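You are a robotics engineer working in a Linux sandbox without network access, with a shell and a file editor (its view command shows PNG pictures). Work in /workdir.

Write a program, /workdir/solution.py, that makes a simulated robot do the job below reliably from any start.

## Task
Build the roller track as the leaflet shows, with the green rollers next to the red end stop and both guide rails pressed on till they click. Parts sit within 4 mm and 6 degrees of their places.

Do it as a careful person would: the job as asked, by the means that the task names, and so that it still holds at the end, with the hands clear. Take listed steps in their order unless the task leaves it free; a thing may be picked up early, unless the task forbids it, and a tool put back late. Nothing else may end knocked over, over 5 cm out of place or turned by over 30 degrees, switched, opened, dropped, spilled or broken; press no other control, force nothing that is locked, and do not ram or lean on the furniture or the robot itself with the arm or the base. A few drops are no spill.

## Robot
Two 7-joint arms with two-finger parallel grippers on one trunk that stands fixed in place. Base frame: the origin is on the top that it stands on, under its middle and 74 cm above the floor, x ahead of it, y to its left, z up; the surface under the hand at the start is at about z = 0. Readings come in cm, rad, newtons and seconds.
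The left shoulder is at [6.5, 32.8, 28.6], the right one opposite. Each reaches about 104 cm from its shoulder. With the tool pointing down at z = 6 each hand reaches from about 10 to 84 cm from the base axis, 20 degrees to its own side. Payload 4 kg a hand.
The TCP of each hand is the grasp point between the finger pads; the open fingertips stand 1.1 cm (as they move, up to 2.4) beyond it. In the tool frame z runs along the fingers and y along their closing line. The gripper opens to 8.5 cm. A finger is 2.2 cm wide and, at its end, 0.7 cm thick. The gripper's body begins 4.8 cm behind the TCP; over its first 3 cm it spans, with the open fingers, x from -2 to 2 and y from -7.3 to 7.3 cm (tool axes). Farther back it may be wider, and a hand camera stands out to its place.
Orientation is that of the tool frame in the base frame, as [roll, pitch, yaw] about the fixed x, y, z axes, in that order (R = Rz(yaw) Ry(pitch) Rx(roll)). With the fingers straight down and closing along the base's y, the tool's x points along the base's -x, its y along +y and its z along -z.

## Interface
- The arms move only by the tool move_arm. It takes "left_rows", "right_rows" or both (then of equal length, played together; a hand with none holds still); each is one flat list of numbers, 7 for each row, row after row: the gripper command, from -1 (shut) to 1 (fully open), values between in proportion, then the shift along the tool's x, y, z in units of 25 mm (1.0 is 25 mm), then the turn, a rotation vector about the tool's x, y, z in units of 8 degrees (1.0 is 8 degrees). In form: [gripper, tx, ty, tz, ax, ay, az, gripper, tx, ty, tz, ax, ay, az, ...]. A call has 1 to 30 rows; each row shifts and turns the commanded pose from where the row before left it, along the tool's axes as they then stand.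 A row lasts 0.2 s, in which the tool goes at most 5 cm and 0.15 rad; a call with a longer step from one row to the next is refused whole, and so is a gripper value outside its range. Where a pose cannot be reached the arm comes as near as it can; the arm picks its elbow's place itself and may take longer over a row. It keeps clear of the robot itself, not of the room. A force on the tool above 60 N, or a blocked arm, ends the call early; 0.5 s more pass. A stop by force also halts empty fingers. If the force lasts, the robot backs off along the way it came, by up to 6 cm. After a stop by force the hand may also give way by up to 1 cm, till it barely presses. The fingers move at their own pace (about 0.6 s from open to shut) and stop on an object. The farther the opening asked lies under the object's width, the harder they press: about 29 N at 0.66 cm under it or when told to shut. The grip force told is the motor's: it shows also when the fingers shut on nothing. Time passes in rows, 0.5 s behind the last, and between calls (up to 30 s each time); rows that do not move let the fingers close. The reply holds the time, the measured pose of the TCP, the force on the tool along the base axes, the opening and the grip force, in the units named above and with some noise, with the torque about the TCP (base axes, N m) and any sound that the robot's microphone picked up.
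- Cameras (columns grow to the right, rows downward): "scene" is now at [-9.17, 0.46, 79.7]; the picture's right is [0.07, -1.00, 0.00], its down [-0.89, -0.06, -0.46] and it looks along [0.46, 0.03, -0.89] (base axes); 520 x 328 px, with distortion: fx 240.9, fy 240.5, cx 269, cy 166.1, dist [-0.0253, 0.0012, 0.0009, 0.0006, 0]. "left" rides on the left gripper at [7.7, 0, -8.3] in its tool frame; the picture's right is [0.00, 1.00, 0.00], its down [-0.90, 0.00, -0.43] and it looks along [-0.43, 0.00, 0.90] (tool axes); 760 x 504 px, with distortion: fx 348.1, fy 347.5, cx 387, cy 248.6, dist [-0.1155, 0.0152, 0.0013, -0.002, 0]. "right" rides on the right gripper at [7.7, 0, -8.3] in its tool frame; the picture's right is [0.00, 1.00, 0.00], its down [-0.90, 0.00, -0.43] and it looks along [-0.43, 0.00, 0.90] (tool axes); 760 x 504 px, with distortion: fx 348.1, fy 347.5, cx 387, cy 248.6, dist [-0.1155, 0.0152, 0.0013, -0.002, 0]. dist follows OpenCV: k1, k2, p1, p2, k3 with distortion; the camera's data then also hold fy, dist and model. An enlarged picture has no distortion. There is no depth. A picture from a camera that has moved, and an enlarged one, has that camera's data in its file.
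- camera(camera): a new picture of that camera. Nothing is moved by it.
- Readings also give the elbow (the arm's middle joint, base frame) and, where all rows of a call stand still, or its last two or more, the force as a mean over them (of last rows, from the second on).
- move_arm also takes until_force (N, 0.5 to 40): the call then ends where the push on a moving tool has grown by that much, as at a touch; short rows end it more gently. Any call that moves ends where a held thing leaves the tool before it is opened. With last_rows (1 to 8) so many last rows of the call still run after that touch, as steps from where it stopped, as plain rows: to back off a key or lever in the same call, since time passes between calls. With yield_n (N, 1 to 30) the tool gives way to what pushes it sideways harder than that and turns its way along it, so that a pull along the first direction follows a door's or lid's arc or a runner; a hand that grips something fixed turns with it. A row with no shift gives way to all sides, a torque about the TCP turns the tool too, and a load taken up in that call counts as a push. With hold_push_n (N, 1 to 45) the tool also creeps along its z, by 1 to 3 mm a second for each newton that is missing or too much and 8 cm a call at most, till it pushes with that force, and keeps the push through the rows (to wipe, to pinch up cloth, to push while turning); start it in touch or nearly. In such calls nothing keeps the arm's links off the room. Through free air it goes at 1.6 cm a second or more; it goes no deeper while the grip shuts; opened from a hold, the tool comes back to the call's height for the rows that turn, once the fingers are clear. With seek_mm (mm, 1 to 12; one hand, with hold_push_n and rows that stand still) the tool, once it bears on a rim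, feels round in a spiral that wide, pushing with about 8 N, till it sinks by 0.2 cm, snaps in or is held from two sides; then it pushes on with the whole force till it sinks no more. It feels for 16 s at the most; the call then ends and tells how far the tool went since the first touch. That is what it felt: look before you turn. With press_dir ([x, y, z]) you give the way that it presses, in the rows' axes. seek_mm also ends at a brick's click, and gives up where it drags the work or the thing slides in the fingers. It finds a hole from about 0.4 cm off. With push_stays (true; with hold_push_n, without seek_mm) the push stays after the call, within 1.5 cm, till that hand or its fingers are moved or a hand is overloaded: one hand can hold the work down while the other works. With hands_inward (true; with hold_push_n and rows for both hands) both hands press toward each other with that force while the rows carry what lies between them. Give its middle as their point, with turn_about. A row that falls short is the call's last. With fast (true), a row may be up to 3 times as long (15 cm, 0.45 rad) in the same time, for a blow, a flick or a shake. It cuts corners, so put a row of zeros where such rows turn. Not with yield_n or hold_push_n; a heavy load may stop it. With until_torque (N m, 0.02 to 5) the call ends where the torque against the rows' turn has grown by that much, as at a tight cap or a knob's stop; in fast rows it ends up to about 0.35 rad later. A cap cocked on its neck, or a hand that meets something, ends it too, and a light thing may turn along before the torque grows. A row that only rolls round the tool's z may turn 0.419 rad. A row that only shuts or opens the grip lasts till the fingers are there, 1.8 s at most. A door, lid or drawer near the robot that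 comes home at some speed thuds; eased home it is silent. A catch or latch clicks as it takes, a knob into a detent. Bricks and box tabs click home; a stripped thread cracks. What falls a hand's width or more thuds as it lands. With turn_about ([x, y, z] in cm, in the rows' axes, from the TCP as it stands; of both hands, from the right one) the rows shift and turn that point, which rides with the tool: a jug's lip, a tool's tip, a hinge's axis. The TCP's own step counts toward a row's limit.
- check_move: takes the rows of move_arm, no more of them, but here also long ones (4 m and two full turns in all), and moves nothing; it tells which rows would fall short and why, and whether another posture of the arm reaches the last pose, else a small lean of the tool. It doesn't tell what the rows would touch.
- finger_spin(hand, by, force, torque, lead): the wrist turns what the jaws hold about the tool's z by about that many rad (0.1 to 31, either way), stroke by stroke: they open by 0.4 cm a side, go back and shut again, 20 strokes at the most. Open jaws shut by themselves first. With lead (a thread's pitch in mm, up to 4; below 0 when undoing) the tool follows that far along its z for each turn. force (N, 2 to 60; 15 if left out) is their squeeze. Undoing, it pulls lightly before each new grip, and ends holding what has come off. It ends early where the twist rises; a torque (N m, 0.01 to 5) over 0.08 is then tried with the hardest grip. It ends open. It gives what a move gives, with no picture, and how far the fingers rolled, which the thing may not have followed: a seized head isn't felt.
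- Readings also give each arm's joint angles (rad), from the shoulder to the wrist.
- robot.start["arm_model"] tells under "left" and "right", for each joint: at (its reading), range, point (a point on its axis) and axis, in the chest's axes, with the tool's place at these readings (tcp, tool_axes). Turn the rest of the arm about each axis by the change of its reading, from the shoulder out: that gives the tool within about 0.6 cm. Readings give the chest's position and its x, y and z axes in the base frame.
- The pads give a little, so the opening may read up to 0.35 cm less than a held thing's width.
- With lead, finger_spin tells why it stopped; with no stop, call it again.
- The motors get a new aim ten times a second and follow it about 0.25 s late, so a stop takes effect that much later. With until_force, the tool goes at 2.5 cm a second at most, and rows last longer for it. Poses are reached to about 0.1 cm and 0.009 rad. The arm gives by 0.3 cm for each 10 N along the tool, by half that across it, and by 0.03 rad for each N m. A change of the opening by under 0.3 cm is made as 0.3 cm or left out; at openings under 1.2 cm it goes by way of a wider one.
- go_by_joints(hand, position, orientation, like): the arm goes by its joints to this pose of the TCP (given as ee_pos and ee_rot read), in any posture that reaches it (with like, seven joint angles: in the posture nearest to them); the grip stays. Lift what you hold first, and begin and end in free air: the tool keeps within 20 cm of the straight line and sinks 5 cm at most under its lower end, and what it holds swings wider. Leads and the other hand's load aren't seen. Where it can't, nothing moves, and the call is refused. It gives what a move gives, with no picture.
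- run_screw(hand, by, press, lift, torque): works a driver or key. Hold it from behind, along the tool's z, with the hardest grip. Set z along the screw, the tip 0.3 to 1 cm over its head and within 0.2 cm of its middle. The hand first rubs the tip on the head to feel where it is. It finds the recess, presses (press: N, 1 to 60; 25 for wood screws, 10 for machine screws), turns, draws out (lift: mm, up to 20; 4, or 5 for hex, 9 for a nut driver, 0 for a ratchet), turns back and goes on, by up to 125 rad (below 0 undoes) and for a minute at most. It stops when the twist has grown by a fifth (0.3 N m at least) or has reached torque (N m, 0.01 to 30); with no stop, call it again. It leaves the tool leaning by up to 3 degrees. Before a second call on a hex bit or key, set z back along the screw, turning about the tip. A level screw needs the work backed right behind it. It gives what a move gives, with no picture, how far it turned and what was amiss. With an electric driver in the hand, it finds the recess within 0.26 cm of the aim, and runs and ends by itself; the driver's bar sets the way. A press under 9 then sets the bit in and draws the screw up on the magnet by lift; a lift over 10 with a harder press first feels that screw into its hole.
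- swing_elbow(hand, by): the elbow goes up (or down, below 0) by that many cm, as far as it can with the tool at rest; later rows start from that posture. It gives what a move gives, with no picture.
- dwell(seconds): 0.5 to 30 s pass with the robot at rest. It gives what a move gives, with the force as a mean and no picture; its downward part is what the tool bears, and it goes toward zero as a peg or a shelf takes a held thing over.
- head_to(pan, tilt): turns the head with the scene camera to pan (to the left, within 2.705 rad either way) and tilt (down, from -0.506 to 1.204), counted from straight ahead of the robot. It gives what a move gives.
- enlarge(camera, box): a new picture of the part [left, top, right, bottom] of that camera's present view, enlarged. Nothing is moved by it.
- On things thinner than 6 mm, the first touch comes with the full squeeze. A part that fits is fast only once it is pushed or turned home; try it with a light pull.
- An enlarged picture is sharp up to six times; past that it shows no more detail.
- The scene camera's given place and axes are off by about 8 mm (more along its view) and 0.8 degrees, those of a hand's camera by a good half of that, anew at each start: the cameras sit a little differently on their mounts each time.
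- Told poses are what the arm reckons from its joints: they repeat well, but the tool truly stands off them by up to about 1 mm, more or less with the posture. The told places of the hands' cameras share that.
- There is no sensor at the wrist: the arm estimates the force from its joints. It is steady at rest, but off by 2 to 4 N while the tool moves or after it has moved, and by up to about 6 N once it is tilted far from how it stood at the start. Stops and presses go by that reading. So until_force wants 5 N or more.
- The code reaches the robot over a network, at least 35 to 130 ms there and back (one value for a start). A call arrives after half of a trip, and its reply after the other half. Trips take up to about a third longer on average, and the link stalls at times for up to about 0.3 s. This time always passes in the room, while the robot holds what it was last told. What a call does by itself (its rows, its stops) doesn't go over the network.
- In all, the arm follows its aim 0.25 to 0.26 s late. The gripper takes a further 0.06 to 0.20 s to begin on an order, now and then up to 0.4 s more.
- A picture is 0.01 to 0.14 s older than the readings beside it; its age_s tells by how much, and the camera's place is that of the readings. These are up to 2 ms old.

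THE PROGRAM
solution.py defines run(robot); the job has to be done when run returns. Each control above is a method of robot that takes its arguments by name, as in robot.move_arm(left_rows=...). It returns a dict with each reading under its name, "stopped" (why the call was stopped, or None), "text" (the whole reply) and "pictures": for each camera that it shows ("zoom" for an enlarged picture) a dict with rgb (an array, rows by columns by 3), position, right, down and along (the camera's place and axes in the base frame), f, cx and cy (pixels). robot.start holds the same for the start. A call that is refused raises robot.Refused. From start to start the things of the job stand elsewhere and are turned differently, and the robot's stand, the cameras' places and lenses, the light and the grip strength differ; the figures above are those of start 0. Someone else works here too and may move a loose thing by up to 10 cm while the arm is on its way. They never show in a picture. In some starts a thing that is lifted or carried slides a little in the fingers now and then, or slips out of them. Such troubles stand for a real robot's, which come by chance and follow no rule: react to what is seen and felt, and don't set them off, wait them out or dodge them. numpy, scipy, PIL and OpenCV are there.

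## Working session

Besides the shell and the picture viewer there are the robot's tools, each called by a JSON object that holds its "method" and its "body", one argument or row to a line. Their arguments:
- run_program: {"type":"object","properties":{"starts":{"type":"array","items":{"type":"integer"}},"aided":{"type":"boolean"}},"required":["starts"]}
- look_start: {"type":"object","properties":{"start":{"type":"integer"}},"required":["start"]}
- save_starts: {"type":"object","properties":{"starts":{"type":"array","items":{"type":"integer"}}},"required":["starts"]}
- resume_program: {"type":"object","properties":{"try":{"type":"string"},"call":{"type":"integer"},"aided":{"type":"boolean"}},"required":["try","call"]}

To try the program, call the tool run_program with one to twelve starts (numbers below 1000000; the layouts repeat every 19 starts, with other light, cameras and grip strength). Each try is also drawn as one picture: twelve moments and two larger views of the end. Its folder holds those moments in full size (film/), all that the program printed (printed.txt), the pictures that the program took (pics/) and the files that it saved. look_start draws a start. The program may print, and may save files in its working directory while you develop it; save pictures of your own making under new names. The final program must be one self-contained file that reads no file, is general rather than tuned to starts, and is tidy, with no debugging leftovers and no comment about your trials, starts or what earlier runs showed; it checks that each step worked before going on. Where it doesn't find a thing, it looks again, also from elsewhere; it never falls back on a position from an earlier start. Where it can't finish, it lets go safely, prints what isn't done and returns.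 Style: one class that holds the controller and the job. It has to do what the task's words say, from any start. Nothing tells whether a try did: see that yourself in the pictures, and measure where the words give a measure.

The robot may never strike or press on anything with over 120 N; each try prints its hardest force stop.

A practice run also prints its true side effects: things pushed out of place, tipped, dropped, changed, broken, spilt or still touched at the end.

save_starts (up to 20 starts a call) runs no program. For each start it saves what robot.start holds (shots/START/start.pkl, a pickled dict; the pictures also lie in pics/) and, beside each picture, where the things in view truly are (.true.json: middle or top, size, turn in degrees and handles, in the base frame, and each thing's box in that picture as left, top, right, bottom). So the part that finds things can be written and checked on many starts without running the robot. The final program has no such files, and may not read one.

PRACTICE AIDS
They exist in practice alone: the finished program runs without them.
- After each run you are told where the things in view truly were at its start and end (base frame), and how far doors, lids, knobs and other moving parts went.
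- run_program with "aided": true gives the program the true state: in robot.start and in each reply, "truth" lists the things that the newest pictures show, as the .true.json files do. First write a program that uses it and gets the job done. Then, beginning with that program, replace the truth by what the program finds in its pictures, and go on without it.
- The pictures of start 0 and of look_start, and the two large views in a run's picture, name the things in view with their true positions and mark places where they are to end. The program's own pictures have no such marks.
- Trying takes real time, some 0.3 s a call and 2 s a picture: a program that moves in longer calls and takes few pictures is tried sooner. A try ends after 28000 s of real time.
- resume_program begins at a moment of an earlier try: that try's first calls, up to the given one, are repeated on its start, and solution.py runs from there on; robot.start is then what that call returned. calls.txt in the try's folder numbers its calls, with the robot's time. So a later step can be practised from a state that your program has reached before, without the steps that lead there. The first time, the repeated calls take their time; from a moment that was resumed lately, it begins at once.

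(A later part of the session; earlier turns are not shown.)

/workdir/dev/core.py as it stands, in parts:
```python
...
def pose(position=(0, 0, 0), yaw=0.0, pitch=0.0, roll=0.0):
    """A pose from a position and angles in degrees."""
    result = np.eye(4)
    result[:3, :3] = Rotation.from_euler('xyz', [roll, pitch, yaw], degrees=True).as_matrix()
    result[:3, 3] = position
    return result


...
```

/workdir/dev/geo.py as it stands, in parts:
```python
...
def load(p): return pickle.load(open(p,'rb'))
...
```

```bash
cd /workdir; ls; ls dev runs; cat dev/core.py
```

```text
dev
pics
runs
shots
solution.py
start0
dev:
base.py
col.py
core.py
fitgeo.py
geo.py
model.py
mont.py
pl.sh
t1.py
t2.py
vis.py

runs:
002_start0
003_start0
004_start0
005_start0
005_start2
005_start5
006_start0
007_start0
008_start0
"""Builds the roller track: steel rollers, green rollers, end stop, guide rails.

Lengths are in cm. A pose is a 4 x 4 matrix. A part's own axes are x along its
length, y across it and z along its holes, with the origin in its middle; the
frame's origin is under its middle, with x toward the end stop.
"""
import itertools
from types import SimpleNamespace

import cv2
import numpy as np
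from numpy.linalg import inv, norm
from scipy.spatial.transform import Rotation

HANDS = ('left', 'right')
SIDE = {'left': 1, 'right': -1}
SHOULDER = np.array([6.5, 32.8, 28.6])
WRIST = 31.0                    # from the wrist to the TCP
WRIST_REACH = (25.2, 70.0)      # from the shoulder to the wrist
ELBOW_OUT = 10.0                # how far an elbow may stand out beside its shoulder
FULL_OPENING = 8.52
BOARD_THICKNESS = 1.2

HALF = {'steel': (5.9, 1.35, 1.35), 'green': (5.9, 1.35, 1.35), 'stop': (5.5, 0.9, 2.5),
        'rail': (15.3, 0.7, 1.1), 'frame': (15.5, 7.6, 2.2)}
NAME = {'steel': 'steel roller', 'green': 'green roller', 'stop': 'end stop', 'rail': 'guide rail'}
ROLLERS = ('steel', 'green')
HOLE_AT = {'stop': 3.5, 'rail': 13.8}
HOLE_RADIUS = 0.37
AXLE_END, AXLE_RADIUS, CAP_RADIUS = 7.4, 0.35, 1.12
WALL_IN, BAR_IN, SLOT_FLOOR, WALL_TOP, PIN_TOP = 6.2, 13.05, 3.0, 4.4, 5.7
SLOTS = 4.36 * (np.arange(6) - 2.5)
RAIL_AT, STOP_AT = 6.9, 14.3

# Per kind: the TCP's place on the part (x, z) and the tool's leans to try, in degrees.
GRIP = {'steel': (0.0, 1.5, (0, 15, -15, 28, -28)), 'green': (0.0, 1.5, (0, 15, -15, 28, -28)),
        'stop': (0.0, 2.7, (22, 30, 10, 0, -15, -30)), 'rail': (-5.8, 2.0, (0, 12, 24))}


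def pose(position=(0, 0, 0), yaw=0.0, pitch=0.0, roll=0.0):
    """A pose from a position and angles in degrees."""
    result = np.eye(4)
    result[:3, :3] = Rotation.from_euler('xyz', [roll, pitch, yaw], degrees=True).as_matrix()
    result[:3, 3] = position
    return result


def twist(values):
    """A pose from a shift and a rotation vector."""
    result = np.eye(4)
    result[:3, :3] = Rotation.from_rotvec(values[3:6]).as_matrix()
    result[:3, 3] = values[:3]
    return result


DOWN = pose(pitch=180)
ABOUT_FACE = pose(yaw=180)


def raised(place, height):
    return pose((0, 0, height)) @ place


def carry(place, points):
    return points @ place[:3, :3].T + place[:3, 3]


def turn_between(a, b):
    """The rotation vector from a to b, in a's axes."""
    return Rotation.from_matrix(a[:3, :3].T @ b[:3, :3]).as_rotvec()


def heading(place):
    """The yaw in degrees, told by the y axis, so that it holds for a leaning tool too."""
    return np.degrees(np.arctan2(-place[0, 1], place[1, 1]))


def wrap(angle, period=360):
    return (angle + period / 2) % period - period / 2


def ramp(values, low, high):
    return np.clip((values - low) / (high - low), 0, 1)


def line(a, b, count):
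    """Edge samples, as rows of point and direction, along a straight edge."""
    a, b = np.array(a, float), np.array(b, float)
    share = (np.arange(count) + 0.8) / (count + 0.6)
    return np.hstack([a + share[:, None] * (b - a), np.tile((b - a) / norm(b - a), (count, 1))])


def circle(centre, radius, count, axis=2):
    """Edge samples round a circle that is square to one of the axes."""
    angle = np.arange(count) * 2 * np.pi / count
    u, v = np.eye(3)[(axis + 1) % 3], np.eye(3)[(axis + 2) % 3]
    cos, sin = np.cos(angle)[:, None], np.sin(angle)[:, None]
    return np.hstack([centre + radius * (cos * u + sin * v), cos * v - sin * u])


def flanks(a, b, radius, eye, count):
    """Edge samples along the two outlines of a cylinder, as seen from eye."""
    a, b = np.array(a, float), np.array(b, float)
    axis = (b - a) / norm(b - a)
    toward = eye - a - axis * ((eye - a) @ axis)
    sine = min(radius / norm(toward), 0.99)
    toward /= norm(toward)
    across = np.cross(axis, toward) * np.sqrt(1 - sine ** 2)
    shifts = (radius * (sine * toward + across), radius * (sine * toward - across))
    return np.vstack([line(a + shift, b + shift, count) for shift in shifts])


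def solids(kind):
    """Boxes (low and high corner) that stand for a part where it hides something."""
    if kind != 'frame':
        return np.array([[np.negative(HALF[kind]), HALF[kind]]])
    length, width = HALF['frame'][:2]
    boxes = [[(BAR_IN, -WALL_IN, 0), (length, WALL_IN, SLOT_FLOOR)],
             [(-length, WALL_IN, 0), (length, width, SLOT_FLOOR)]]
    for a, b in zip(np.r_[-length, SLOTS + 0.65], np.r_[SLOTS - 0.65, length]):
        boxes.append([(a, WALL_IN, SLOT_FLOOR), (b, width, WALL_TOP)])
    boxes = np.array(boxes)
    return np.sort(np.vstack([boxes, boxes * [-1, -1, 1]]), axis=1)


def hidden(eye, points, boxes):
    """Which of the points lie behind one of the boxes."""
    rays = points - eye
    length = norm(rays, axis=1, keepdims=True)
    rays = rays / length + 1e-9
    reach = (boxes[None] - eye) / rays[:, None, None]
    enter, leave = reach.min(2).max(2), reach.max(2).min(2)
    return (np.minimum(leave, length) - np.maximum(enter, 0) > 0.06).any(1)


def frame_edges(eye):
    length, width = HALF['frame'][:2]
    edges = []
    for s in (-1, 1):
        edges += [line((-12.5, s * WALL_IN, 0), (12.5, s * WALL_IN, 0), 16),
                  line((-12, s * width, 0), (12, s * width, 0), 16)]
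        for a, b in zip(np.r_[-length, SLOTS + 0.6], np.r_[SLOTS - 0.6, length]):
            edges += [line((a, s * y, WALL_TOP), (b, s * y, WALL_TOP), 5) for y in (WALL_IN, width)]
        for x in (-length, length):
            edges.append(line((x, s * WALL_IN, WALL_TOP), (x, s * width, WALL_TOP), 4))
        for x, sign in itertools.product(SLOTS, (-1, 1)):
            rim = x + sign * (0.45 if sign * (eye[0] - x) > 0 else 0.6)
            top = WALL_TOP - (0.2 if sign * (eye[0] - x) > 0 else 0.02)
            edges.append(line((rim, s * WALL_IN, top), (rim, s * width, top), 2))
        for x, z in itertools.product((BAR_IN, length), (0, SLOT_FLOOR)):
            edges.append(line((s * x, -WALL_IN, z), (s * x, WALL_IN, z), 12))
        for x, y, foot in ((HOLE_AT['rail'], RAIL_AT, WALL_TOP), (-HOLE_AT['rail'], RAIL_AT, WALL_TOP),
                           (STOP_AT, HOLE_AT['stop'], SLOT_FLOOR)):
            edges += [flanks((x, s * y, foot + 0.3), (x, s * y, PIN_TOP - 0.3), 0.28, eye, 4),
                      circle((x, s * y, PIN_TOP - 0.05), 0.2, 8)]
    edges = np.vstack(edges)
    return edges[~hidden(eye, edges[:, :3], solids('frame'))]


def roller_edges(eye):
    length, radius = HALF['steel'][:2]
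    edges = [flanks((0.6 - length, 0, 0), (length - 0.6, 0, 0), radius, eye, 26)]
    for s in (-1, 1):
        faces_eye = s * eye[0] > length
        for x, size, count in ((length, CAP_RADIUS, 28), (AXLE_END - 0.03, AXLE_RADIUS - 0.04, 14)):
            if not faces_eye and x == length:
                x, size = length - 0.15, radius - 0.1
            rim = circle((s * x, 0, 0), size, count, axis=0)
            edges.append(rim[rim[:, 1:3] @ eye[1:] > 0.3 * size * norm(eye[1:])])
        edges.append(flanks((s * length, 0, 0), (s * AXLE_END, 0, 0), AXLE_RADIUS, eye, 4))
    edges = np.vstack(edges)
    core = np.array([[(-length, -1.0, -1.0), (length, 1.0, 1.0)]])
    on_axle = np.abs(edges[:, 0]) > length + 0.01
    return edges[~(on_axle & hidden(eye, edges[:, :3], core * [1, 1.2, 1.2]))]


def block_edges(kind, eye):
    x, y, z = np.array(HALF[kind]) - 0.015
    edges = []
    for a, b in itertools.product((-1, 1), repeat=2):
        edges += [line((-x, a * y, b * z), (x, a * y, b * z), 28),
                  line((a * x, -y, b * z), (a * x, y, b * z), 8),
                  line((a * x, b * y, -z), (a * x, b * y, z), 5)]
    edges = np.vstack(edges)
    edges = [edges[~hidden(eye, edges[:, :3], np.array([[(-x, -y, -z), (x, y, z)]]))]]
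    if abs(eye[2]) > z + 2:
        edges += [circle((s * HOLE_AT[kind], 0, np.sign(eye[2]) * z), HOLE_RADIUS, 16) for s in (-1, 1)]
    return np.vstack(edges)


def edges_of(kind, eye):
    """The edges that a part shows to an eye, in the part's axes."""
    if kind == 'frame':
        return frame_edges(eye)
    return roller_edges(eye) if kind in ROLLERS else block_edges(kind, eye)


def fingertip(opening):
    """How far the fingertips stand beyond the TCP."""
    return np.sqrt(5.7 ** 2 - (opening / 2 - 0.49) ** 2) - 3.24


def gripper_hulls(opening):
    """Convex point sets, in the tool's axes, that cover the gripper."""
    y, tip = opening / 2, fingertip(opening)
    knuckle = tip - 4.35
    outlines = ((1.2, [(y - 0.05, tip + 0.1), (y + 0.9, tip + 0.1), (y + 1.9, knuckle + 1.8),
                       (y + 1.9, knuckle), (y - 0.05, knuckle)]),
                (2.0, [(y + 0.15, knuckle + 0.6), (y + 3.3, knuckle + 0.4), (y + 5.5, -6.0),
                       (0.6 + y / 4, -6.0)]),
                (2.0, [(0, -6.3), (4, -6.0), (4, -7.0), (0, -7.0)]))
    return [np.array([(sx * x, sy * b, c) for sx in (-1, 1) for b, c in outline])
            for x, outline in outlines for sy in (-1, 1)]


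def project(view, points):
    """Pixels of points that are given in the camera's axes."""
    depth = np.maximum(points[..., 2], 1e-3)
    x, y = points[..., 0] / depth, points[..., 1] / depth
    square = np.minimum(x * x + y * y, 4.0)
    k1, k2, p1, p2, k3 = view.dist
    gain = 1 + square * (k1 + square * (k2 + square * k3))
    bent = np.stack([x * gain + 2 * p1 * x * y + p2 * (square + 2 * x * x),
                     y * gain + 2 * p2 * x * y + p1 * (square + 2 * y * y)], -1)
    return np.clip(bent * view.focal + view.centre, -1e4, 1e4)


def sample(image, pixels):
    """An image's values at a grid of pixels; zero outside of it."""
    pixels = pixels.astype(np.float32)
    return cv2.remap(image, pixels[..., 0], pixels[..., 1], cv2.INTER_LINEAR)


def colour_maps(image):
    """How much each pixel looks like each kind of part, judged against the board's brown."""
    logs = np.log(image + 8)
    a, b = logs[..., 0] - logs[..., 1], logs[..., 2] - logs[..., 1]
    brown = (a > 0.14) & (a < 0.45) & (b > -0.55) & (b < -0.14) & (logs[..., 1] > 4)
    a, b = a - np.median(np.r_[a[brown], 0.26]), b - np.median(np.r_[b[brown], -0.29])
    cool = 0.76 * b - 0.65 * a
    green = ramp(-a - b, 0.4, 0.65) * ramp(-a, 0.25, 0.45)
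    blue = ramp(cool, 0.38, 0.52) * ramp(b, 0.15, 0.3)
    maps = {'stop': ramp(a, 0.42, 0.62), 'green': green, 'frame': blue,
            'rail': ramp(-b, 0.25, 0.45) * ramp(-np.abs(a), -0.45, -0.3),
            'steel': ramp(cool, 0.08, 0.2) * (1 - green) * (1 - blue * ramp(-logs[..., 1], -5, -4.6))}
    return {kind: values.astype(np.float32) for kind, values in maps.items()}


def edge_field(image):
    """Per pixel, twice the angle of the colour gradient, as a vector that is long at an edge."""
    gx = cv2.Sobel(image, cv2.CV_32F, 1, 0) / 8
    gy = cv2.Sobel(image, cv2.CV_32F, 0, 1) / 8
    field = np.dstack([(gx * gx - gy * gy).sum(2), 2 * (gx * gy).sum(2)])
    field = cv2.GaussianBlur(field, (0, 0), 0.8)
    return cv2.GaussianBlur(field / (norm(field, axis=2, keepdims=True) + 25), (0, 0), 1.2)


def find_edges(image, pixels, normals, radius):
    """Per pixel, the shift along its normal to the likeliest edge, and that edge's strength."""
    steps = np.arange(-radius - 1.5, radius + 1.51, 0.5)
    across = pixels[:, None] + steps[None, :, None] * normals[:, None]
    along = (normals[:, ::-1] * [1, -1])[:, None]
    profile = sum(sample(image, across + shift * along) for shift in (-1.5, 0, 1.5)) / 3
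    slope = norm(profile[:, 2:] - profile[:, :-2], axis=2)
    inner = slope[:, 1:-1]
    peak = (inner >= slope[:, :-2]) & (inner > slope[:, 2:])
    merit = peak * np.sqrt(inner) * np.exp(-0.5 * (steps[2:-2] / (0.8 * radius)) ** 2)
    best, row = merit.argmax(1), np.arange(len(pixels))
    before, top, after = (slope[row, best + k] for k in range(3))
    fine = 0.25 * np.clip((before - after) / np.minimum(before - 2 * top + after, -1e-6), -1, 1)
    return steps[best + 2] + fine, top * peak.any(1)


class RollerTrackJob:
    """The controller of the two arms and their cameras, and the job that it does."""

    def __init__(self, robot):
        self.robot = robot
        self.state = robot.start
        self.heard = []
        self.aim = {hand: self.tool(hand) for hand in HANDS}
        self.opening = {hand: FULL_OPENING for hand in HANDS}
        self.told_mount = {hand: inv(self.tool(hand)) @ self.camera_pose(robot.start['pictures'][hand])
                           for hand in HANDS}
        self.mount = dict(self.told_mount)
        self.frame = {}         # the frame's pose, as each hand measures it
        self.loose = []         # (kind, pose) of the parts last seen lying about
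        self.fitted = {}        # step number -> (kind, pose in the frame's axes)
        self.held = None

    # ------------------------------------------------------------------ vision

    @staticmethod
    def camera_pose(picture):
        result = pose(picture['position'])
        axes = np.array([picture['right'], picture['down'], picture['along']], float).T
        result[:3, :3] = Rotation.from_matrix(axes).as_matrix()
        return result

    def make_view(self, picture, camera):
        image = cv2.GaussianBlur(picture['rgb'].astype(np.float32), (0, 0), 0.7)
        view = SimpleNamespace(
            camera=camera, image=image, colour=colour_maps(image), field=edge_field(image),
            pose=self.camera_pose(picture), dist=np.array(picture.get('dist', np.zeros(5))),
            focal=np.array([picture['f'], picture.get('fy', picture['f'])]),
            centre=np.array([picture['cx'], picture['cy']]) - 0.5,
            clear=np.zeros(image.shape[:2], np.float32))
        view.clear[4:-4, 4:-4] = 1
        if camera in HANDS:
            view.tool = view.pose @ inv(self.told_mount[camera])
            view.pose = view.tool @ self.mount[camera]
            for hull in gripper_hulls(self.state[camera + '_opening']):
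                corners = project(view, carry(inv(self.mount[camera]), hull))
                cv2.fillConvexPoly(view.clear, cv2.convexHull(np.round(corners).astype(np.int32)), 0)
        return view

    def look(self, camera):
        return self.make_view(self.robot.camera(camera=camera)['pictures'][camera], camera)

    @staticmethod
    def detect(view, kind, height, around=(38, 0), span=(34, 66), half=None):
        """Rough poses of the parts of a kind that lie with their middle at a height, best first."""
        cell = 0.3
        xs, ys = (np.arange(mid - reach, mid + reach, cell) for mid, reach in zip(around, span))
        plane = np.stack(np.broadcast_arrays(xs[:, None], ys[None], height), -1)
        pixels = project(view, carry(inv(view.pose), plane))
        plan = sample((view.colour[kind] - 0.5) * view.clear, pixels)
        length, width = (half or HALF[kind])[:2]
        ticks = np.arange(-int((length + 4) / cell), int((length + 4) / cell) + 1) * cell
        best, best_yaw = np.full(plan.shape, -1.0), np.zeros(plan.shape)
        for yaw in np.arange(0, 180, 2.0 if length > 10 else 5.0):
            cos, sin = np.cos(np.radians(yaw)), np.sin(np.radians(yaw))
            u = np.abs(ticks[:, None] * cos + ticks[None] * sin) - length
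            v = np.abs(ticks[None] * cos - ticks[:, None] * sin) - width
            outside = np.maximum(u, v)
            body, rim = outside < 0, (outside > 0.7) & (outside < 1.7)
            if kind == 'frame':
                body &= (u > -2.4) | (v > -1.4)
                rim = (outside > 1.5) & (outside < 3) | (u < -4) & (v < -3) & (v > -4.5)
            kernel = (body / body.sum() - rim / rim.sum()).astype(np.float32)
            score = cv2.filter2D(plan, -1, kernel, borderType=cv2.BORDER_CONSTANT)
            best_yaw[score > best] = yaw
            best = np.maximum(best, score)
        found = []
        while best.max() > 0.36 and len(found) < 8:
            i, j = np.unravel_index(best.argmax(), best.shape)
            found.append(pose((xs[i], ys[j], height), best_yaw[i, j]))
            nearby = np.abs(carry(inv(found[-1]), plane))
            best[(nearby[..., 0] < length + 3) & (nearby[..., 1] < width + 1.5)] = -1
        return found

    @staticmethod
    def visible_edges(view, kind, local, covers):
        """The edges in sight of a part at the pose local in the camera's axes, with their normals."""
        edges = edges_of(kind, inv(local)[:3, 3])
        points = carry(local, edges[:, :3])
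        pixels = project(view, points)
        along = project(view, carry(local, edges[:, :3] + 0.02 * edges[:, 3:])) - pixels
        length = norm(along, axis=1)
        seen = (points[:, 2] > 1) & (length > 0.02) & (sample(view.clear, pixels[None])[0] > 0.99)
        for other, place in covers:
            into = inv(place) @ view.pose
            seen &= ~hidden(into[:3, 3], carry(into, points), solids(other) * 1.03)
        return edges[seen, :3], (along[seen] / length[seen, None])[:, ::-1] * [1, -1]

    def scan(self, view, kind, place, ranges, covers=(), pivot=(0, 0, 0)):
        """The pose near place whose edges match best; ranges maps a twist axis to (reach, step)."""
        place = place @ pose(pivot)
        local = inv(view.pose) @ place
        points, normals = self.visible_edges(view, kind, local @ inv(pose(pivot)), covers)
        if len(points) >= 10:
            axes = [np.arange(-round(reach / step), round(reach / step) + 1) * step
                    for reach, step in (ranges.get(axis, (0, 1)) for axis in range(6))]
            grid = np.array(list(itertools.product(*axes)), float)
            turned = (points - pivot) @ Rotation.from_rotvec(grid[:, 3:]).as_matrix().transpose(0, 2, 1)
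            pixels = project(view, carry(local, turned + grid[:, None, :3]).astype(np.float32))
            doubled = np.stack([normals[:, 0] ** 2 - normals[:, 1] ** 2, 2 * normals.prod(1)], 1)
            score = (sample(view.field * view.clear[..., None], pixels) * doubled).sum((1, 2))
            place = place @ twist(grid[score.argmax()])
        return place @ inv(pose(pivot))

    def adjust(self, terms, spread, radii):
        """Fits unknowns of a given prior spread to the edges in the pictures.

        A term is (view, kind, covers, a function from the unknowns to the part's pose in the
        camera's axes). Gives the unknowns and the share of the edges that match at the end.
        """
        values, prior, share = np.zeros(len(spread)), 1 / np.square(spread), 0.0
        for radius in radii:
            matches, hits = [], []
            for view, kind, covers, local in terms:
                points, normals = self.visible_edges(view, kind, local(values), covers)
                if len(points) < 10:
                    continue
                pixels = project(view, carry(local(values), points))
                shift, strength = find_edges(view.image, pixels, normals, radius)
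                matches.append((view, local, points, pixels + shift[:, None] * normals,
                                normals * ramp(strength, 2, 8)[:, None]))
                hits.append((np.abs(shift) < 1.2) & (strength > 3.5))
            if not matches:
                return values, 0.0

            def misses(trial):
                return np.concatenate([((project(view, carry(local(trial), points)) - targets) * weights).sum(1)
                                       for view, local, points, targets, weights in matches])

            for _ in range(2):
                error = misses(values)
                slopes = np.array([(misses(values + step) - error) / 1e-5 for step in 1e-5 * np.eye(len(values))])
                weighted = slopes / (1 + (3 * error / radius) ** 2)
                values = values - np.linalg.solve(weighted @ slopes.T + np.diag(prior),
                                                  weighted @ error + prior * values)
            share = np.concatenate(hits).mean()
        return values, share

    def fit(self, view, kind, place, spread, covers=(), radii=(4, 3, 2, 1.5)):
        """A part's pose refined on its edges, and the share of them that match."""
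        local = inv(view.pose) @ place
        values, share = self.adjust([(view, kind, covers, lambda x: local @ twist(x))], spread, radii)
        return place @ twist(values), share

    @staticmethod
    def colour_share(view, kind, place):
        """How much of a part's middle line has the part's colour, of what is in sight."""
        points = np.outer(np.linspace(-0.9, 0.9, 30), (HALF[kind][0], 0, 0))
        top = carry(place, points) + [0, 0, 0.7 * np.abs(place[2, :3]) @ HALF[kind]]
        pixels = project(view, carry(inv(view.pose), top))[None]
        clear = sample(view.clear, pixels)
        return (sample(view.colour[kind], pixels) * clear).sum() / max(clear.sum(), 6)
```

```bash
cd /workdir; cat dev/base.py; echo ------; cat dev/t2.py; echo -----; cat dev/pl.sh; cat dev/mont.py
```

```text
import numpy as np, pickle, json
from scipy.spatial.transform import Rotation as Rot
from PIL import Image

DOWN = np.diag([-1.0, 1.0, -1.0])
SHOULDER = {'left': np.array([6.5,32.8,28.6]), 'right': np.array([6.5,-32.8,28.6])}
def rz(a): return Rot.from_euler('z', a, degrees=True).as_matrix()
def ry(a): return Rot.from_euler('y', a, degrees=True).as_matrix()
def rx(a): return Rot.from_euler('x', a, degrees=True).as_matrix()
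def down(yaw=0.0, pitch=0.0, roll=0.0):
    return rz(yaw) @ ry(pitch) @ rx(roll) @ DOWN
def wrap(a): return (a+180)%360-180
def yaw_of(R): return np.degrees(np.arctan2(-R[0,1], R[1,1]))

class B:
    def __init__(s, robot):
        s.r = robot; s.st = robot.start
        s.g = {h: min(1.0, s.st[h+'_opening']/4.25-1) if s.st[h+'_grip_force']<5 else -1.0 for h in ('left','right')}
        s.n = 0; s.verbose=True; s.cmd={h:s.pose(h) for h in ('left','right')}
    def pose(s, h):
        return np.array(s.st[h+'_ee_pos'], float), Rot.from_euler('xyz', s.st[h+'_ee_rot']).as_matrix()
    def rows(s, h, p, R, g, step=4.0, turn=0.13, n=None):
        p0, R0 = s.cmd[h]
        R = R0 if R is None else R
        s.cmd[h]=(p,R)
        rv = Rot.from_matrix(R0.T @ R).as_rotvec()
        if n is None:
            n = int(max(1, np.ceil(np.linalg.norm(p-p0)/step), np.ceil(np.linalg.norm(rv)/turn)))
        out = []; Rc = R0
        for i in range(n):
            out.append([g, *(Rc.T @ (p-p0)/n/2.5), *(rv/n/np.radians(8))])
            Rc = Rc @ Rot.from_rotvec(rv/n).as_matrix()
        return out
    def go(s, h, p, R=None, g=None, step=4.0, still=0, **kw):
        if g is not None: s.g[h] = g
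        rows = s.rows(h, np.array(p, float), R, s.g[h], step) + [[s.g[h]]+[0]*6]*still
        for i in range(0, len(rows), 30):
            s.st = s.r.move_arm(**{h+'_rows': [float(v) for r in rows[i:i+30] for v in r]}, **kw)
            if s.st['stopped']:
                s.cmd[h]=s.pose(h); break
        if s.verbose or s.st['stopped']: s.log(h, p, R)
        return s.st
    def out(s,h): return s.st[h+'_elbow'][1]*(1 if h=='left' else -1)-32.8
    def travel(s, h, p, R):
        p=np.array(p,float); p0,R0=s.pose(h)
        az=lambda P,Q: np.degrees(np.arctan2(*((P-31*Q[:,2]-SHOULDER[h])[1::-1])))
        y0=yaw_of(R0); y1=yaw_of(R)
        j7=np.degrees(s.st[h+'_joint angles'][6])
        sg=-1 if h=='left' else 1
        rel0=(y0-az(p0,R0))%360; rel1=(y1-az(p,R))%360
        ex=180-j7 if h=='left' else 180+j7
        rel0=ex+wrap(rel0-ex)
        dy=rel1-rel0+az(p,R)-az(p0,R0)
        T0=rz(-y0)@R0; T1=rz(-y1)@R
        rv=Rot.from_matrix(T0.T@T1).as_rotvec()
        n=int(max(1,np.ceil(np.linalg.norm(p-p0)/(10 if h=='left' else 25)),np.ceil(abs(dy)/(60 if h=='left' else 120))))
        v=s.verbose; s.verbose=False; mx=0
        for i in range(1,n+1):
            if s.out(h)>11: s.st=s.r.swing_elbow(hand=h,by=25)
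            t=i/n
            s.go(h,p0+(p-p0)*t, rz(y0+dy*t)@T0@Rot.from_rotvec(rv*t).as_matrix())
            mx=max(mx,s.out(h))
        s.verbose=v
        if v: s.log(h,p,R); print('      dy',round(dy),'maxout',round(mx,1),s.st[h+'_elbow'],s.st[h+'_joint angles'])
    def log(s, h, p=None, R=None):
        st = s.st; p0,R0=s.pose(h)
        e='' if R is None else np.round(Rot.from_matrix(R0@R.T).as_rotvec(),4)
        extra=[l for l in st['text'].split('\n') if not l.startswith(('time','left_','right_','chest','head','left joints','right joints','truth'))]
        print(h, st['time'], 'at', st[h+'_ee_pos'], 'err', '' if p is None else np.round(p0-p,2), e, 'F', st[h+'_contact_force'], 'M', st[h+'_moment'], 'o', st[h+'_opening'], st[h+'_grip_force'], extra)
    def grip(s, h, o):
        g=o/4.26-1
        s.g[h] = g
        s.st = s.r.move_arm(**{h+'_rows': [g,0,0,0,0,0,0]})
        s.log(h)
    def save(s, pic, name, r=None):
        pic=dict(pic); pic['st']={k:v for k,v in s.st.items() if k!='pictures'}
        if r: pic['reply']={k:v for k,v in r.items() if k!='pictures'}
        pickle.dump(pic, open(name+'.pkl','wb'))
        Image.fromarray(pic['rgb']).save(name+'.png')
    def cam(s, c, name):
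        r = s.r.camera(camera=c); s.save(r['pictures'][c], name, r); return r['pictures'][c]
    def zoom(s, c, box, name):
        r = s.r.enlarge(camera=c, box=[int(b) for b in box]); s.save(r['pictures']['zoom'], name, r); return r['pictures']['zoom']
    def zoom_at(s, c, P, half, name):
        p, R = s.pose(c)
        C = p + R @ np.array([7.7,0,-8.3])
        d = np.array(P,float) - C
        x = d @ (R @ [0,1,0]); y = d @ (R @ [-0.903,0,-0.43]); z = d @ (R @ [-0.43,0,0.903])
        x/=z; y/=z; r2=x*x+y*y; k=1-0.1155*r2+0.0152*r2*r2
        u=387+348*x*k; v=248.6+348*y*k
        hw=half; hh=half*504/760
        u=np.clip(u,hw,760-hw); v=np.clip(v,hh,504-hh)
        return s.zoom(c,[u-hw,v-hh,u+hw,v+hh],name)
    def truth(s,name):
        return [t for t in s.r.start['truth'] if t['name']==name]
------
from core import *
import pickle,json,time
class Rb: pass
for i in range(19):
    r=Rb(); r.start=pickle.load(open(f'../shots/{i}/start.pkl','rb')); J=RollerTrackJob(r)
    th=json.load(open(f'../shots/{i}/pics/000_scene.true.json'))['things']
    v=J.make_view(r.start['pictures']['scene'],'scene'); s=f'{i}'; t0=time.time()
    for kind,nm in [('frame','track frame'),('steel','steel roller'),('green','green brake roller'),('stop','end stop'),('rail','guide rail')]:
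        T=np.array([t['centre'] for t in th if t['name']==nm])
        f=J.detect(v,kind,1.2+HALF[kind][2])
        d=[norm(T[:,:2]-p[:2,3],axis=1).min() for p in f]
        s+=f' | {kind} '+' '.join(f'{x:.1f}' if x<4 else f'({p[0,3]:.0f},{p[1,3]:.0f})' for x,p in zip(d,f))
    print(s,round(time.time()-t0,1))
-----
grep -v "^      dy" $1/printed.txt | sed 's/ M \[[^]]*\]//; s/the force on the tool changed by as much as was asked; the commanded pose now lies on the row.s line, as far along as the tool got/TOUCH/' | cut -c1-${2:-220}
import sys
from PIL import Image
def mont(files, out, cols=2, scale=1.0):
    ims=[Image.open(f).convert('RGB') for f in files]
    if scale!=1: ims=[i.resize((int(i.width*scale),int(i.height*scale)),Image.LANCZOS) for i in ims]
    W=max(i.width for i in ims);H=max(i.height for i in ims)
    m=Image.new('RGB',(W*cols,H*((len(ims)+cols-1)//cols)))
    for j,i in enumerate(ims): m.paste(i,((j%cols)*W,(j//cols)*H))
    m.save(out)
if __name__=='__main__':
    mont(sys.argv[4:],sys.argv[1],int(sys.argv[2]),float(sys.argv[3]))
```

View /workdir/start0/pics/000_scene.png

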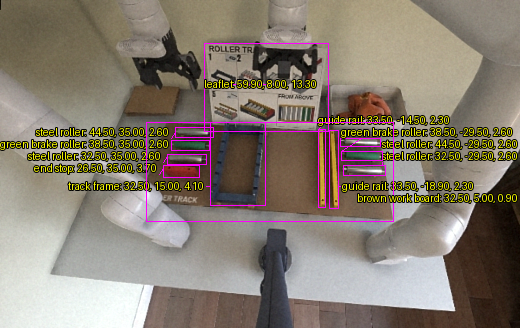

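```bash
cd /workdir/dev; python - <<'E'
s=open('core.py').read()
s=s.replace('''    # ------------------------------------------------------------------ vision
''','''    def tool(self, hand):
        """The measured pose of a hand's TCP."""
        roll, pitch, yaw = np.degrees(self.state[hand + '_ee_rot'])
        return pose(self.state[hand + '_ee_pos'], yaw, pitch, roll)

    # ------------------------------------------------------------------ vision
''')
open('core.py','w').write(s)
E
OMP_NUM_THREADS=1 python t2.py
```

```text
0 | frame 1.5 | steel 1.5 1.4 1.7 (49,-8) 1.2 (49,1) (32,7) (70,59) | green 1.5 1.7 | stop 1.1 | rail 1.8 1.9 1.4
1 | frame 0.9 | steel 1.2 0.7 0.4 (50,-4) 0.5 (50,-13) (22,8) (59,14) | green 1.1 0.5 | stop 1.0 | rail 0.3 0.4 (50,-14) 1.4
2 | frame 1.7 | steel 1.9 1.9 1.9 1.9 (50,-8) (50,-17) (49,-31) (70,-47) | green 1.9 1.6 | stop 2.2 | rail 1.6 1.7 1.5
3 | frame 0.9 | steel 1.2 0.9 1.8 1.4 (49,-6) (49,3) (25,9) (49,-26) | green 1.3 0.9 | stop 0.6 | rail 1.6 1.4 1.5
4 | frame 1.1 | steel 0.8 0.9 0.9 0.6 (49,-7) (49,2) (22,8) (31,7) | green 0.8 1.0 | stop 0.8 | rail 1.2 1.1 1.4
5 | frame 0.9 | steel 0.8 0.5 0.6 0.9 (50,-7) (22,8) (50,2) (35,8) | green 0.9 1.1 | stop 1.5 | rail 1.1 1.1 1.5
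6 | frame 0.9 | steel 1.4 1.1 0.6 1.0 (49,-8) (49,1) (70,60) (36,7) | green 1.2 1.2 | stop 1.1 | rail 1.3 1.2 1.4
7 | frame 0.9 | steel 1.2 0.9 1.9 (51,-8) 1.6 (51,1) (60,12) (35,7) | green 2.5 1.0 | stop 0.8 | rail 2.0 1.8 1.3
8 | frame 1.5 | steel 2.2 2.1 1.8 1.8 (52,-9) (62,64) (52,-0) (52,-18) | green 1.8 1.8 | stop 1.5 | rail 1.7 1.7 1.5
9 | frame 1.5 | steel 1.6 2.2 2.3 1.3 (50,-5) (36,10) (26,10) (50,4) | green 1.6 1.6 | stop 1.6 | rail 1.5 1.6 1.8
10 | frame 0.9 | steel 1.0 1.0 2.3 2.2 (49,-5) (29,9) (38,9) (49,4) | green 1.0 1.7 | stop 1.0 | rail 1.7 1.5 1.9
11 | frame 2.3 | steel 2.9 2.0 2.8 1.7 (49,-5) (49,4) (71,-40) (24,10) | green 2.7 1.4 | stop 2.4 | rail 1.8 1.8 2.0
12 | frame 2.6 | steel 2.5 2.5 2.1 1.9 (48,-7) (21,7) (48,2) (17,12) | green 2.3 2.2 | stop 2.1 | rail 2.4 2.5 1.8
13 | frame 0.7 | steel 1.4 1.3 0.9 0.9 (51,-5) (51,-14) (60,13) (51,4) | green 0.8 1.1 | stop 1.0 | rail 0.9 0.5 1.5
14 | frame 1.1 | steel 1.6 1.5 1.5 1.4 (51,-5) (51,4) (37,9) (24,9) | green 1.2 1.3 | stop 1.1 | rail 1.1 1.1 1.9
15 | frame 0.7 | steel 0.9 1.8 1.5 0.9 (51,-7) (30,8) (51,2) (39,9) | green 1.5 0.8 | stop 0.4 | rail 0.8 1.1 1.6
16 | frame 1.5 | steel 1.6 1.7 1.2 1.2 (50,-5) (50,4) (32,10) (71,60) | green 0.9 1.6 | stop 1.3 | rail 1.3 1.6 1.6
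17 | frame 1.3 | steel 1.6 1.7 0.8 0.8 (51,-7) (37,7) (27,7) (71,60) | green 1.6 1.0 | stop 1.6 | rail 0.8 0.9 2.0
18 | frame 2.4 | steel 3.7 3.2 2.9 3.3 (53,-3) (62,14) (53,-12) (25,9) | green 2.8 3.1 | stop 2.6 | rail 2.8 2.7 (55,-18) 1.7
```

```bash
cd /workdir; ls runs/007_start0 | head -100; cat runs/007_start0/calls.txt | head -30; python - <<'E'
import json
for i in range(19):
    th=json.load(open(f'shots/{i}/pics/000_scene.true.json'))['things']
    print(i,' '.join(f"{t['name'][:5]}({t['centre'][0]:.1f},{t['centre'][1]:.1f},{t.get('turn',t.get('turn_deg'))})" for t in th if t['name'] not in('leaflet','brown work board')))
E
```

```text
calls.txt
film
film.png
pics
printed.txt
ra0a.pkl
ra0a.png
ra0b.pkl
ra0b.png
ra0c.pkl
ra0c.png
ra0d.pkl
ra0d.png
ra0e.pkl
ra0e.png
ra0f.pkl
ra0f.png
ra0g.pkl
ra0g.png
ra1a.pkl
ra1a.png
ra1b.pkl
ra1b.png
ra1c.pkl
ra1c.png
ra1d.pkl
ra1d.png
ra1e.pkl
ra1e.png
ra1f.pkl
ra1f.png
ra1g.pkl
ra1g.png
ro0a.pkl
ro0a.png
ro0b.pkl
ro0b.png
ro0c.pkl
ro0c.png
ro0d.pkl
ro0d.png
ro0e.pkl
ro0e.png
ro0f.pkl
ro0f.png
ro1a.pkl
ro1a.png
ro1b.pkl
ro1b.png
ro1c.pkl
ro1c.png
ro1d.pkl
ro1d.png
ro1e.pkl
ro1e.png
ro1f.pkl
ro1f.png
ro2a.pkl
ro2a.png
ro2b.pkl
ro2b.png
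ro2c.pkl
ro2c.png
ro2d.pkl
ro2d.png
ro2e.pkl
ro2e.png
ro2f.pkl
ro2f.png
ro3a.pkl
ro3a.png
ro3b.pkl
ro3b.png
ro3c.pkl
ro3c.png
ro3d.pkl
ro3d.png
ro3e.pkl
ro3e.png
ro3f.pkl
ro3f.png
ro4a.pkl
ro4a.png
ro4b.pkl
ro4b.png
ro4c.pkl
ro4c.png
ro4d.pkl
ro4d.png
ro4e.pkl
ro4e.png
ro4f.pkl
ro4f.png
ro5a.pkl
ro5a.png
ro5b.pkl
ro5b.png
ro5c.pkl
ro5c.png
ro5d.pkl
1 2.0 s move_arm
2 4.0 s move_arm
3 6.0 s swing_elbow
4 8.0 s move_arm
5 9.9 s move_arm
6 10.9 s move_arm
7 11.9 s move_arm
8 12.0 s camera
9 13.5 s move_arm
10 14.5 s move_arm
11 14.6 s camera
12 17.4 s move_arm
13 18.4 s move_arm
14 18.5 s camera
15 20.1 s move_arm
16 21.1 s move_arm
17 22.1 s move_arm
18 23.1 s move_arm
19 23.2 s camera
20 24.6 s move_arm
21 24.7 s camera
22 27.2 s move_arm
23 28.1 s move_arm
24 29.8 s move_arm
25 29.8 s camera
26 31.2 s move_arm
27 32.2 s move_arm
28 33.2 s move_arm
29 34.2 s move_arm
30 34.3 s camera
0 steel(32.5,35.0,None) steel(44.5,35.0,None) steel(32.5,-29.5,None) steel(44.5,-29.5,None) green(38.5,35.0,None) green(38.5,-29.5,None) end s(26.5,35.0,None) guide(33.5,-14.5,None) guide(33.5,-18.9,None) track(32.5,15.0,None)
1 steel(32.5,35.0,None) steel(44.5,35.0,None) steel(32.5,-29.5,None) steel(44.5,-29.5,None) green(38.5,35.0,None) green(38.5,-29.5,None) end s(26.5,35.0,None) guide(31.4,-14.1,None) guide(33.5,-18.9,None) track(32.5,15.0,None) bundl(60.6,57.0,None)
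2 steel(32.5,30.0,None) steel(44.5,30.0,None) steel(32.5,-34.5,None) steel(44.5,-34.5,None) green(38.5,30.0,None) green(38.5,-34.5,None) end s(26.5,30.0,None) guide(33.5,-19.5,None) guide(33.5,-23.9,None) track(32.5,10.0,None) bundl(60.6,52.0,None) orang(60.0,-40.0,None) white(60.2,-39.3,None)
3 steel(32.5,35.0,None) steel(44.5,35.0,None) steel(32.5,-29.5,None) steel(44.5,-29.5,None) green(38.8,32.2,None) green(38.5,-29.5,None) end s(26.5,35.0,None) guide(33.5,-14.5,None) guide(33.5,-18.9,None) track(32.5,15.0,None)
4 steel(32.5,35.0,None) steel(44.5,35.0,None) steel(32.5,-29.5,None) steel(44.5,-29.5,None) green(38.5,35.0,None) green(38.5,-29.5,None) end s(26.5,35.0,None) guide(33.5,-14.5,None) guide(33.5,-18.9,None) track(32.5,15.0,None) bundl(60.6,57.0,None) orang(59.7,-34.7,None) white(59.9,-34.0,None)
5 steel(32.5,35.0,None) steel(44.5,35.0,None) steel(32.5,-29.5,None) steel(44.5,-29.5,None) green(38.5,35.0,None) green(38.5,-29.5,None) end s(26.5,35.0,None) guide(33.5,-14.5,None) guide(33.5,-18.9,None) track(32.5,15.0,None) bundl(60.6,57.0,None) orang(60.1,-34.3,None) white(60.2,-33.5,None)
6 steel(32.5,35.0,None) steel(44.5,35.0,None) steel(32.5,-29.5,None) steel(44.5,-29.5,None) green(38.5,32.4,None) green(38.5,-29.5,None) end s(26.5,35.0,None) guide(33.5,-14.5,None) guide(33.5,-18.9,None) track(32.5,15.0,None) bundl(60.6,57.0,None)
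7 steel(32.5,35.0,None) steel(44.5,35.0,None) steel(32.5,-29.5,None) steel(44.6,-33.7,None) green(38.5,35.0,None) green(38.5,-29.5,None) end s(26.5,35.0,None) guide(33.5,-14.5,None) guide(33.5,-18.9,None) track(32.5,15.0,None) bundl(60.6,57.0,None)
8 steel(32.5,30.0,None) steel(44.5,30.0,None) steel(32.5,-34.5,None) steel(44.5,-34.5,None) green(38.5,30.0,None) green(38.5,-34.5,None) end s(26.5,30.0,None) guide(33.5,-19.5,None) guide(33.5,-23.9,None) track(32.5,10.0,None) bundl(60.6,52.0,None) orang(59.7,-39.8,None) white(59.9,-39.0,None)
9 steel(32.5,35.0,None) steel(44.5,35.0,None) steel(32.5,-29.5,None) steel(44.5,-29.5,None) green(38.5,35.0,None) green(38.5,-29.5,None) end s(26.5,35.0,None) guide(33.5,-14.5,None) guide(33.5,-18.9,None) bundl(60.6,57.0,None) track(32.5,15.0,None)
10 steel(32.5,35.0,None) steel(44.5,35.0,None) steel(32.5,-29.5,None) steel(44.5,-29.5,None) green(38.5,35.0,None) green(38.5,-29.5,None) end s(26.5,35.0,None) guide(33.5,-14.5,None) guide(33.5,-18.9,None) bundl(60.6,57.0,None) track(32.5,15.0,None)
11 steel(32.5,35.0,None) steel(44.5,35.0,None) steel(32.5,-29.5,None) steel(44.5,-29.5,None) green(38.5,35.0,None) green(38.5,-29.5,None) end s(26.5,35.0,None) guide(33.5,-14.5,None) guide(33.5,-18.9,None) track(32.5,15.0,None) bundl(60.6,57.0,None)
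12 steel(32.5,35.0,None) steel(44.5,35.0,None) steel(32.5,-29.5,None) steel(44.5,-29.5,None) green(38.5,35.0,None) green(38.5,-29.5,None) end s(26.5,35.0,None) guide(33.5,-14.5,None) guide(33.5,-18.9,None) bundl(60.6,57.0,None) track(32.5,15.0,None)
13 steel(32.5,35.0,None) steel(44.5,35.0,None) steel(32.5,-29.5,None) steel(44.5,-29.5,None) green(38.5,35.0,None) green(38.5,-29.5,None) end s(26.5,35.0,None) guide(33.5,-14.5,None) guide(33.5,-18.9,None) bundl(60.6,57.0,None) track(32.5,15.0,None)
14 steel(32.5,35.0,None) steel(44.5,35.0,None) steel(32.5,-29.5,None) steel(44.5,-29.5,None) green(38.5,35.0,None) green(38.5,-29.5,None) end s(26.5,35.0,None) guide(33.5,-14.5,None) guide(33.5,-18.9,None) track(32.5,15.0,None) bundl(60.6,57.0,None)
15 steel(32.5,35.0,None) steel(44.5,35.0,None) steel(32.5,-29.5,None) steel(44.5,-29.5,None) green(38.5,35.0,None) green(38.5,-29.5,None) end s(26.5,35.0,None) guide(33.5,-14.5,None) guide(33.5,-18.9,None) track(32.5,15.0,None) bundl(60.6,57.0,None)
16 steel(32.5,35.0,None) steel(44.5,35.0,None) steel(32.5,-29.5,None) steel(44.5,-29.5,None) green(38.5,35.0,None) green(38.5,-29.5,None) end s(26.5,35.0,None) guide(33.5,-14.5,None) guide(33.5,-18.9,None) bundl(60.6,57.0,None) track(32.5,15.0,None)
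17 steel(32.5,35.0,None) steel(44.5,35.0,None) steel(32.5,-29.5,None) steel(44.5,-29.5,None) green(38.5,35.0,None) green(38.5,-29.5,None) end s(26.5,35.0,None) guide(33.5,-14.5,None) guide(33.5,-18.9,None) track(32.5,15.0,None) bundl(60.6,57.0,None)
18 steel(32.5,35.0,None) steel(44.5,35.0,None) steel(32.5,-29.5,None) steel(44.5,-29.5,None) green(38.5,35.0,None) green(38.5,-29.5,None) end s(26.5,35.0,None) guide(33.5,-14.5,None) guide(33.5,-18.9,None) track(32.5,15.0,None) bundl(60.6,57.0,None)
```

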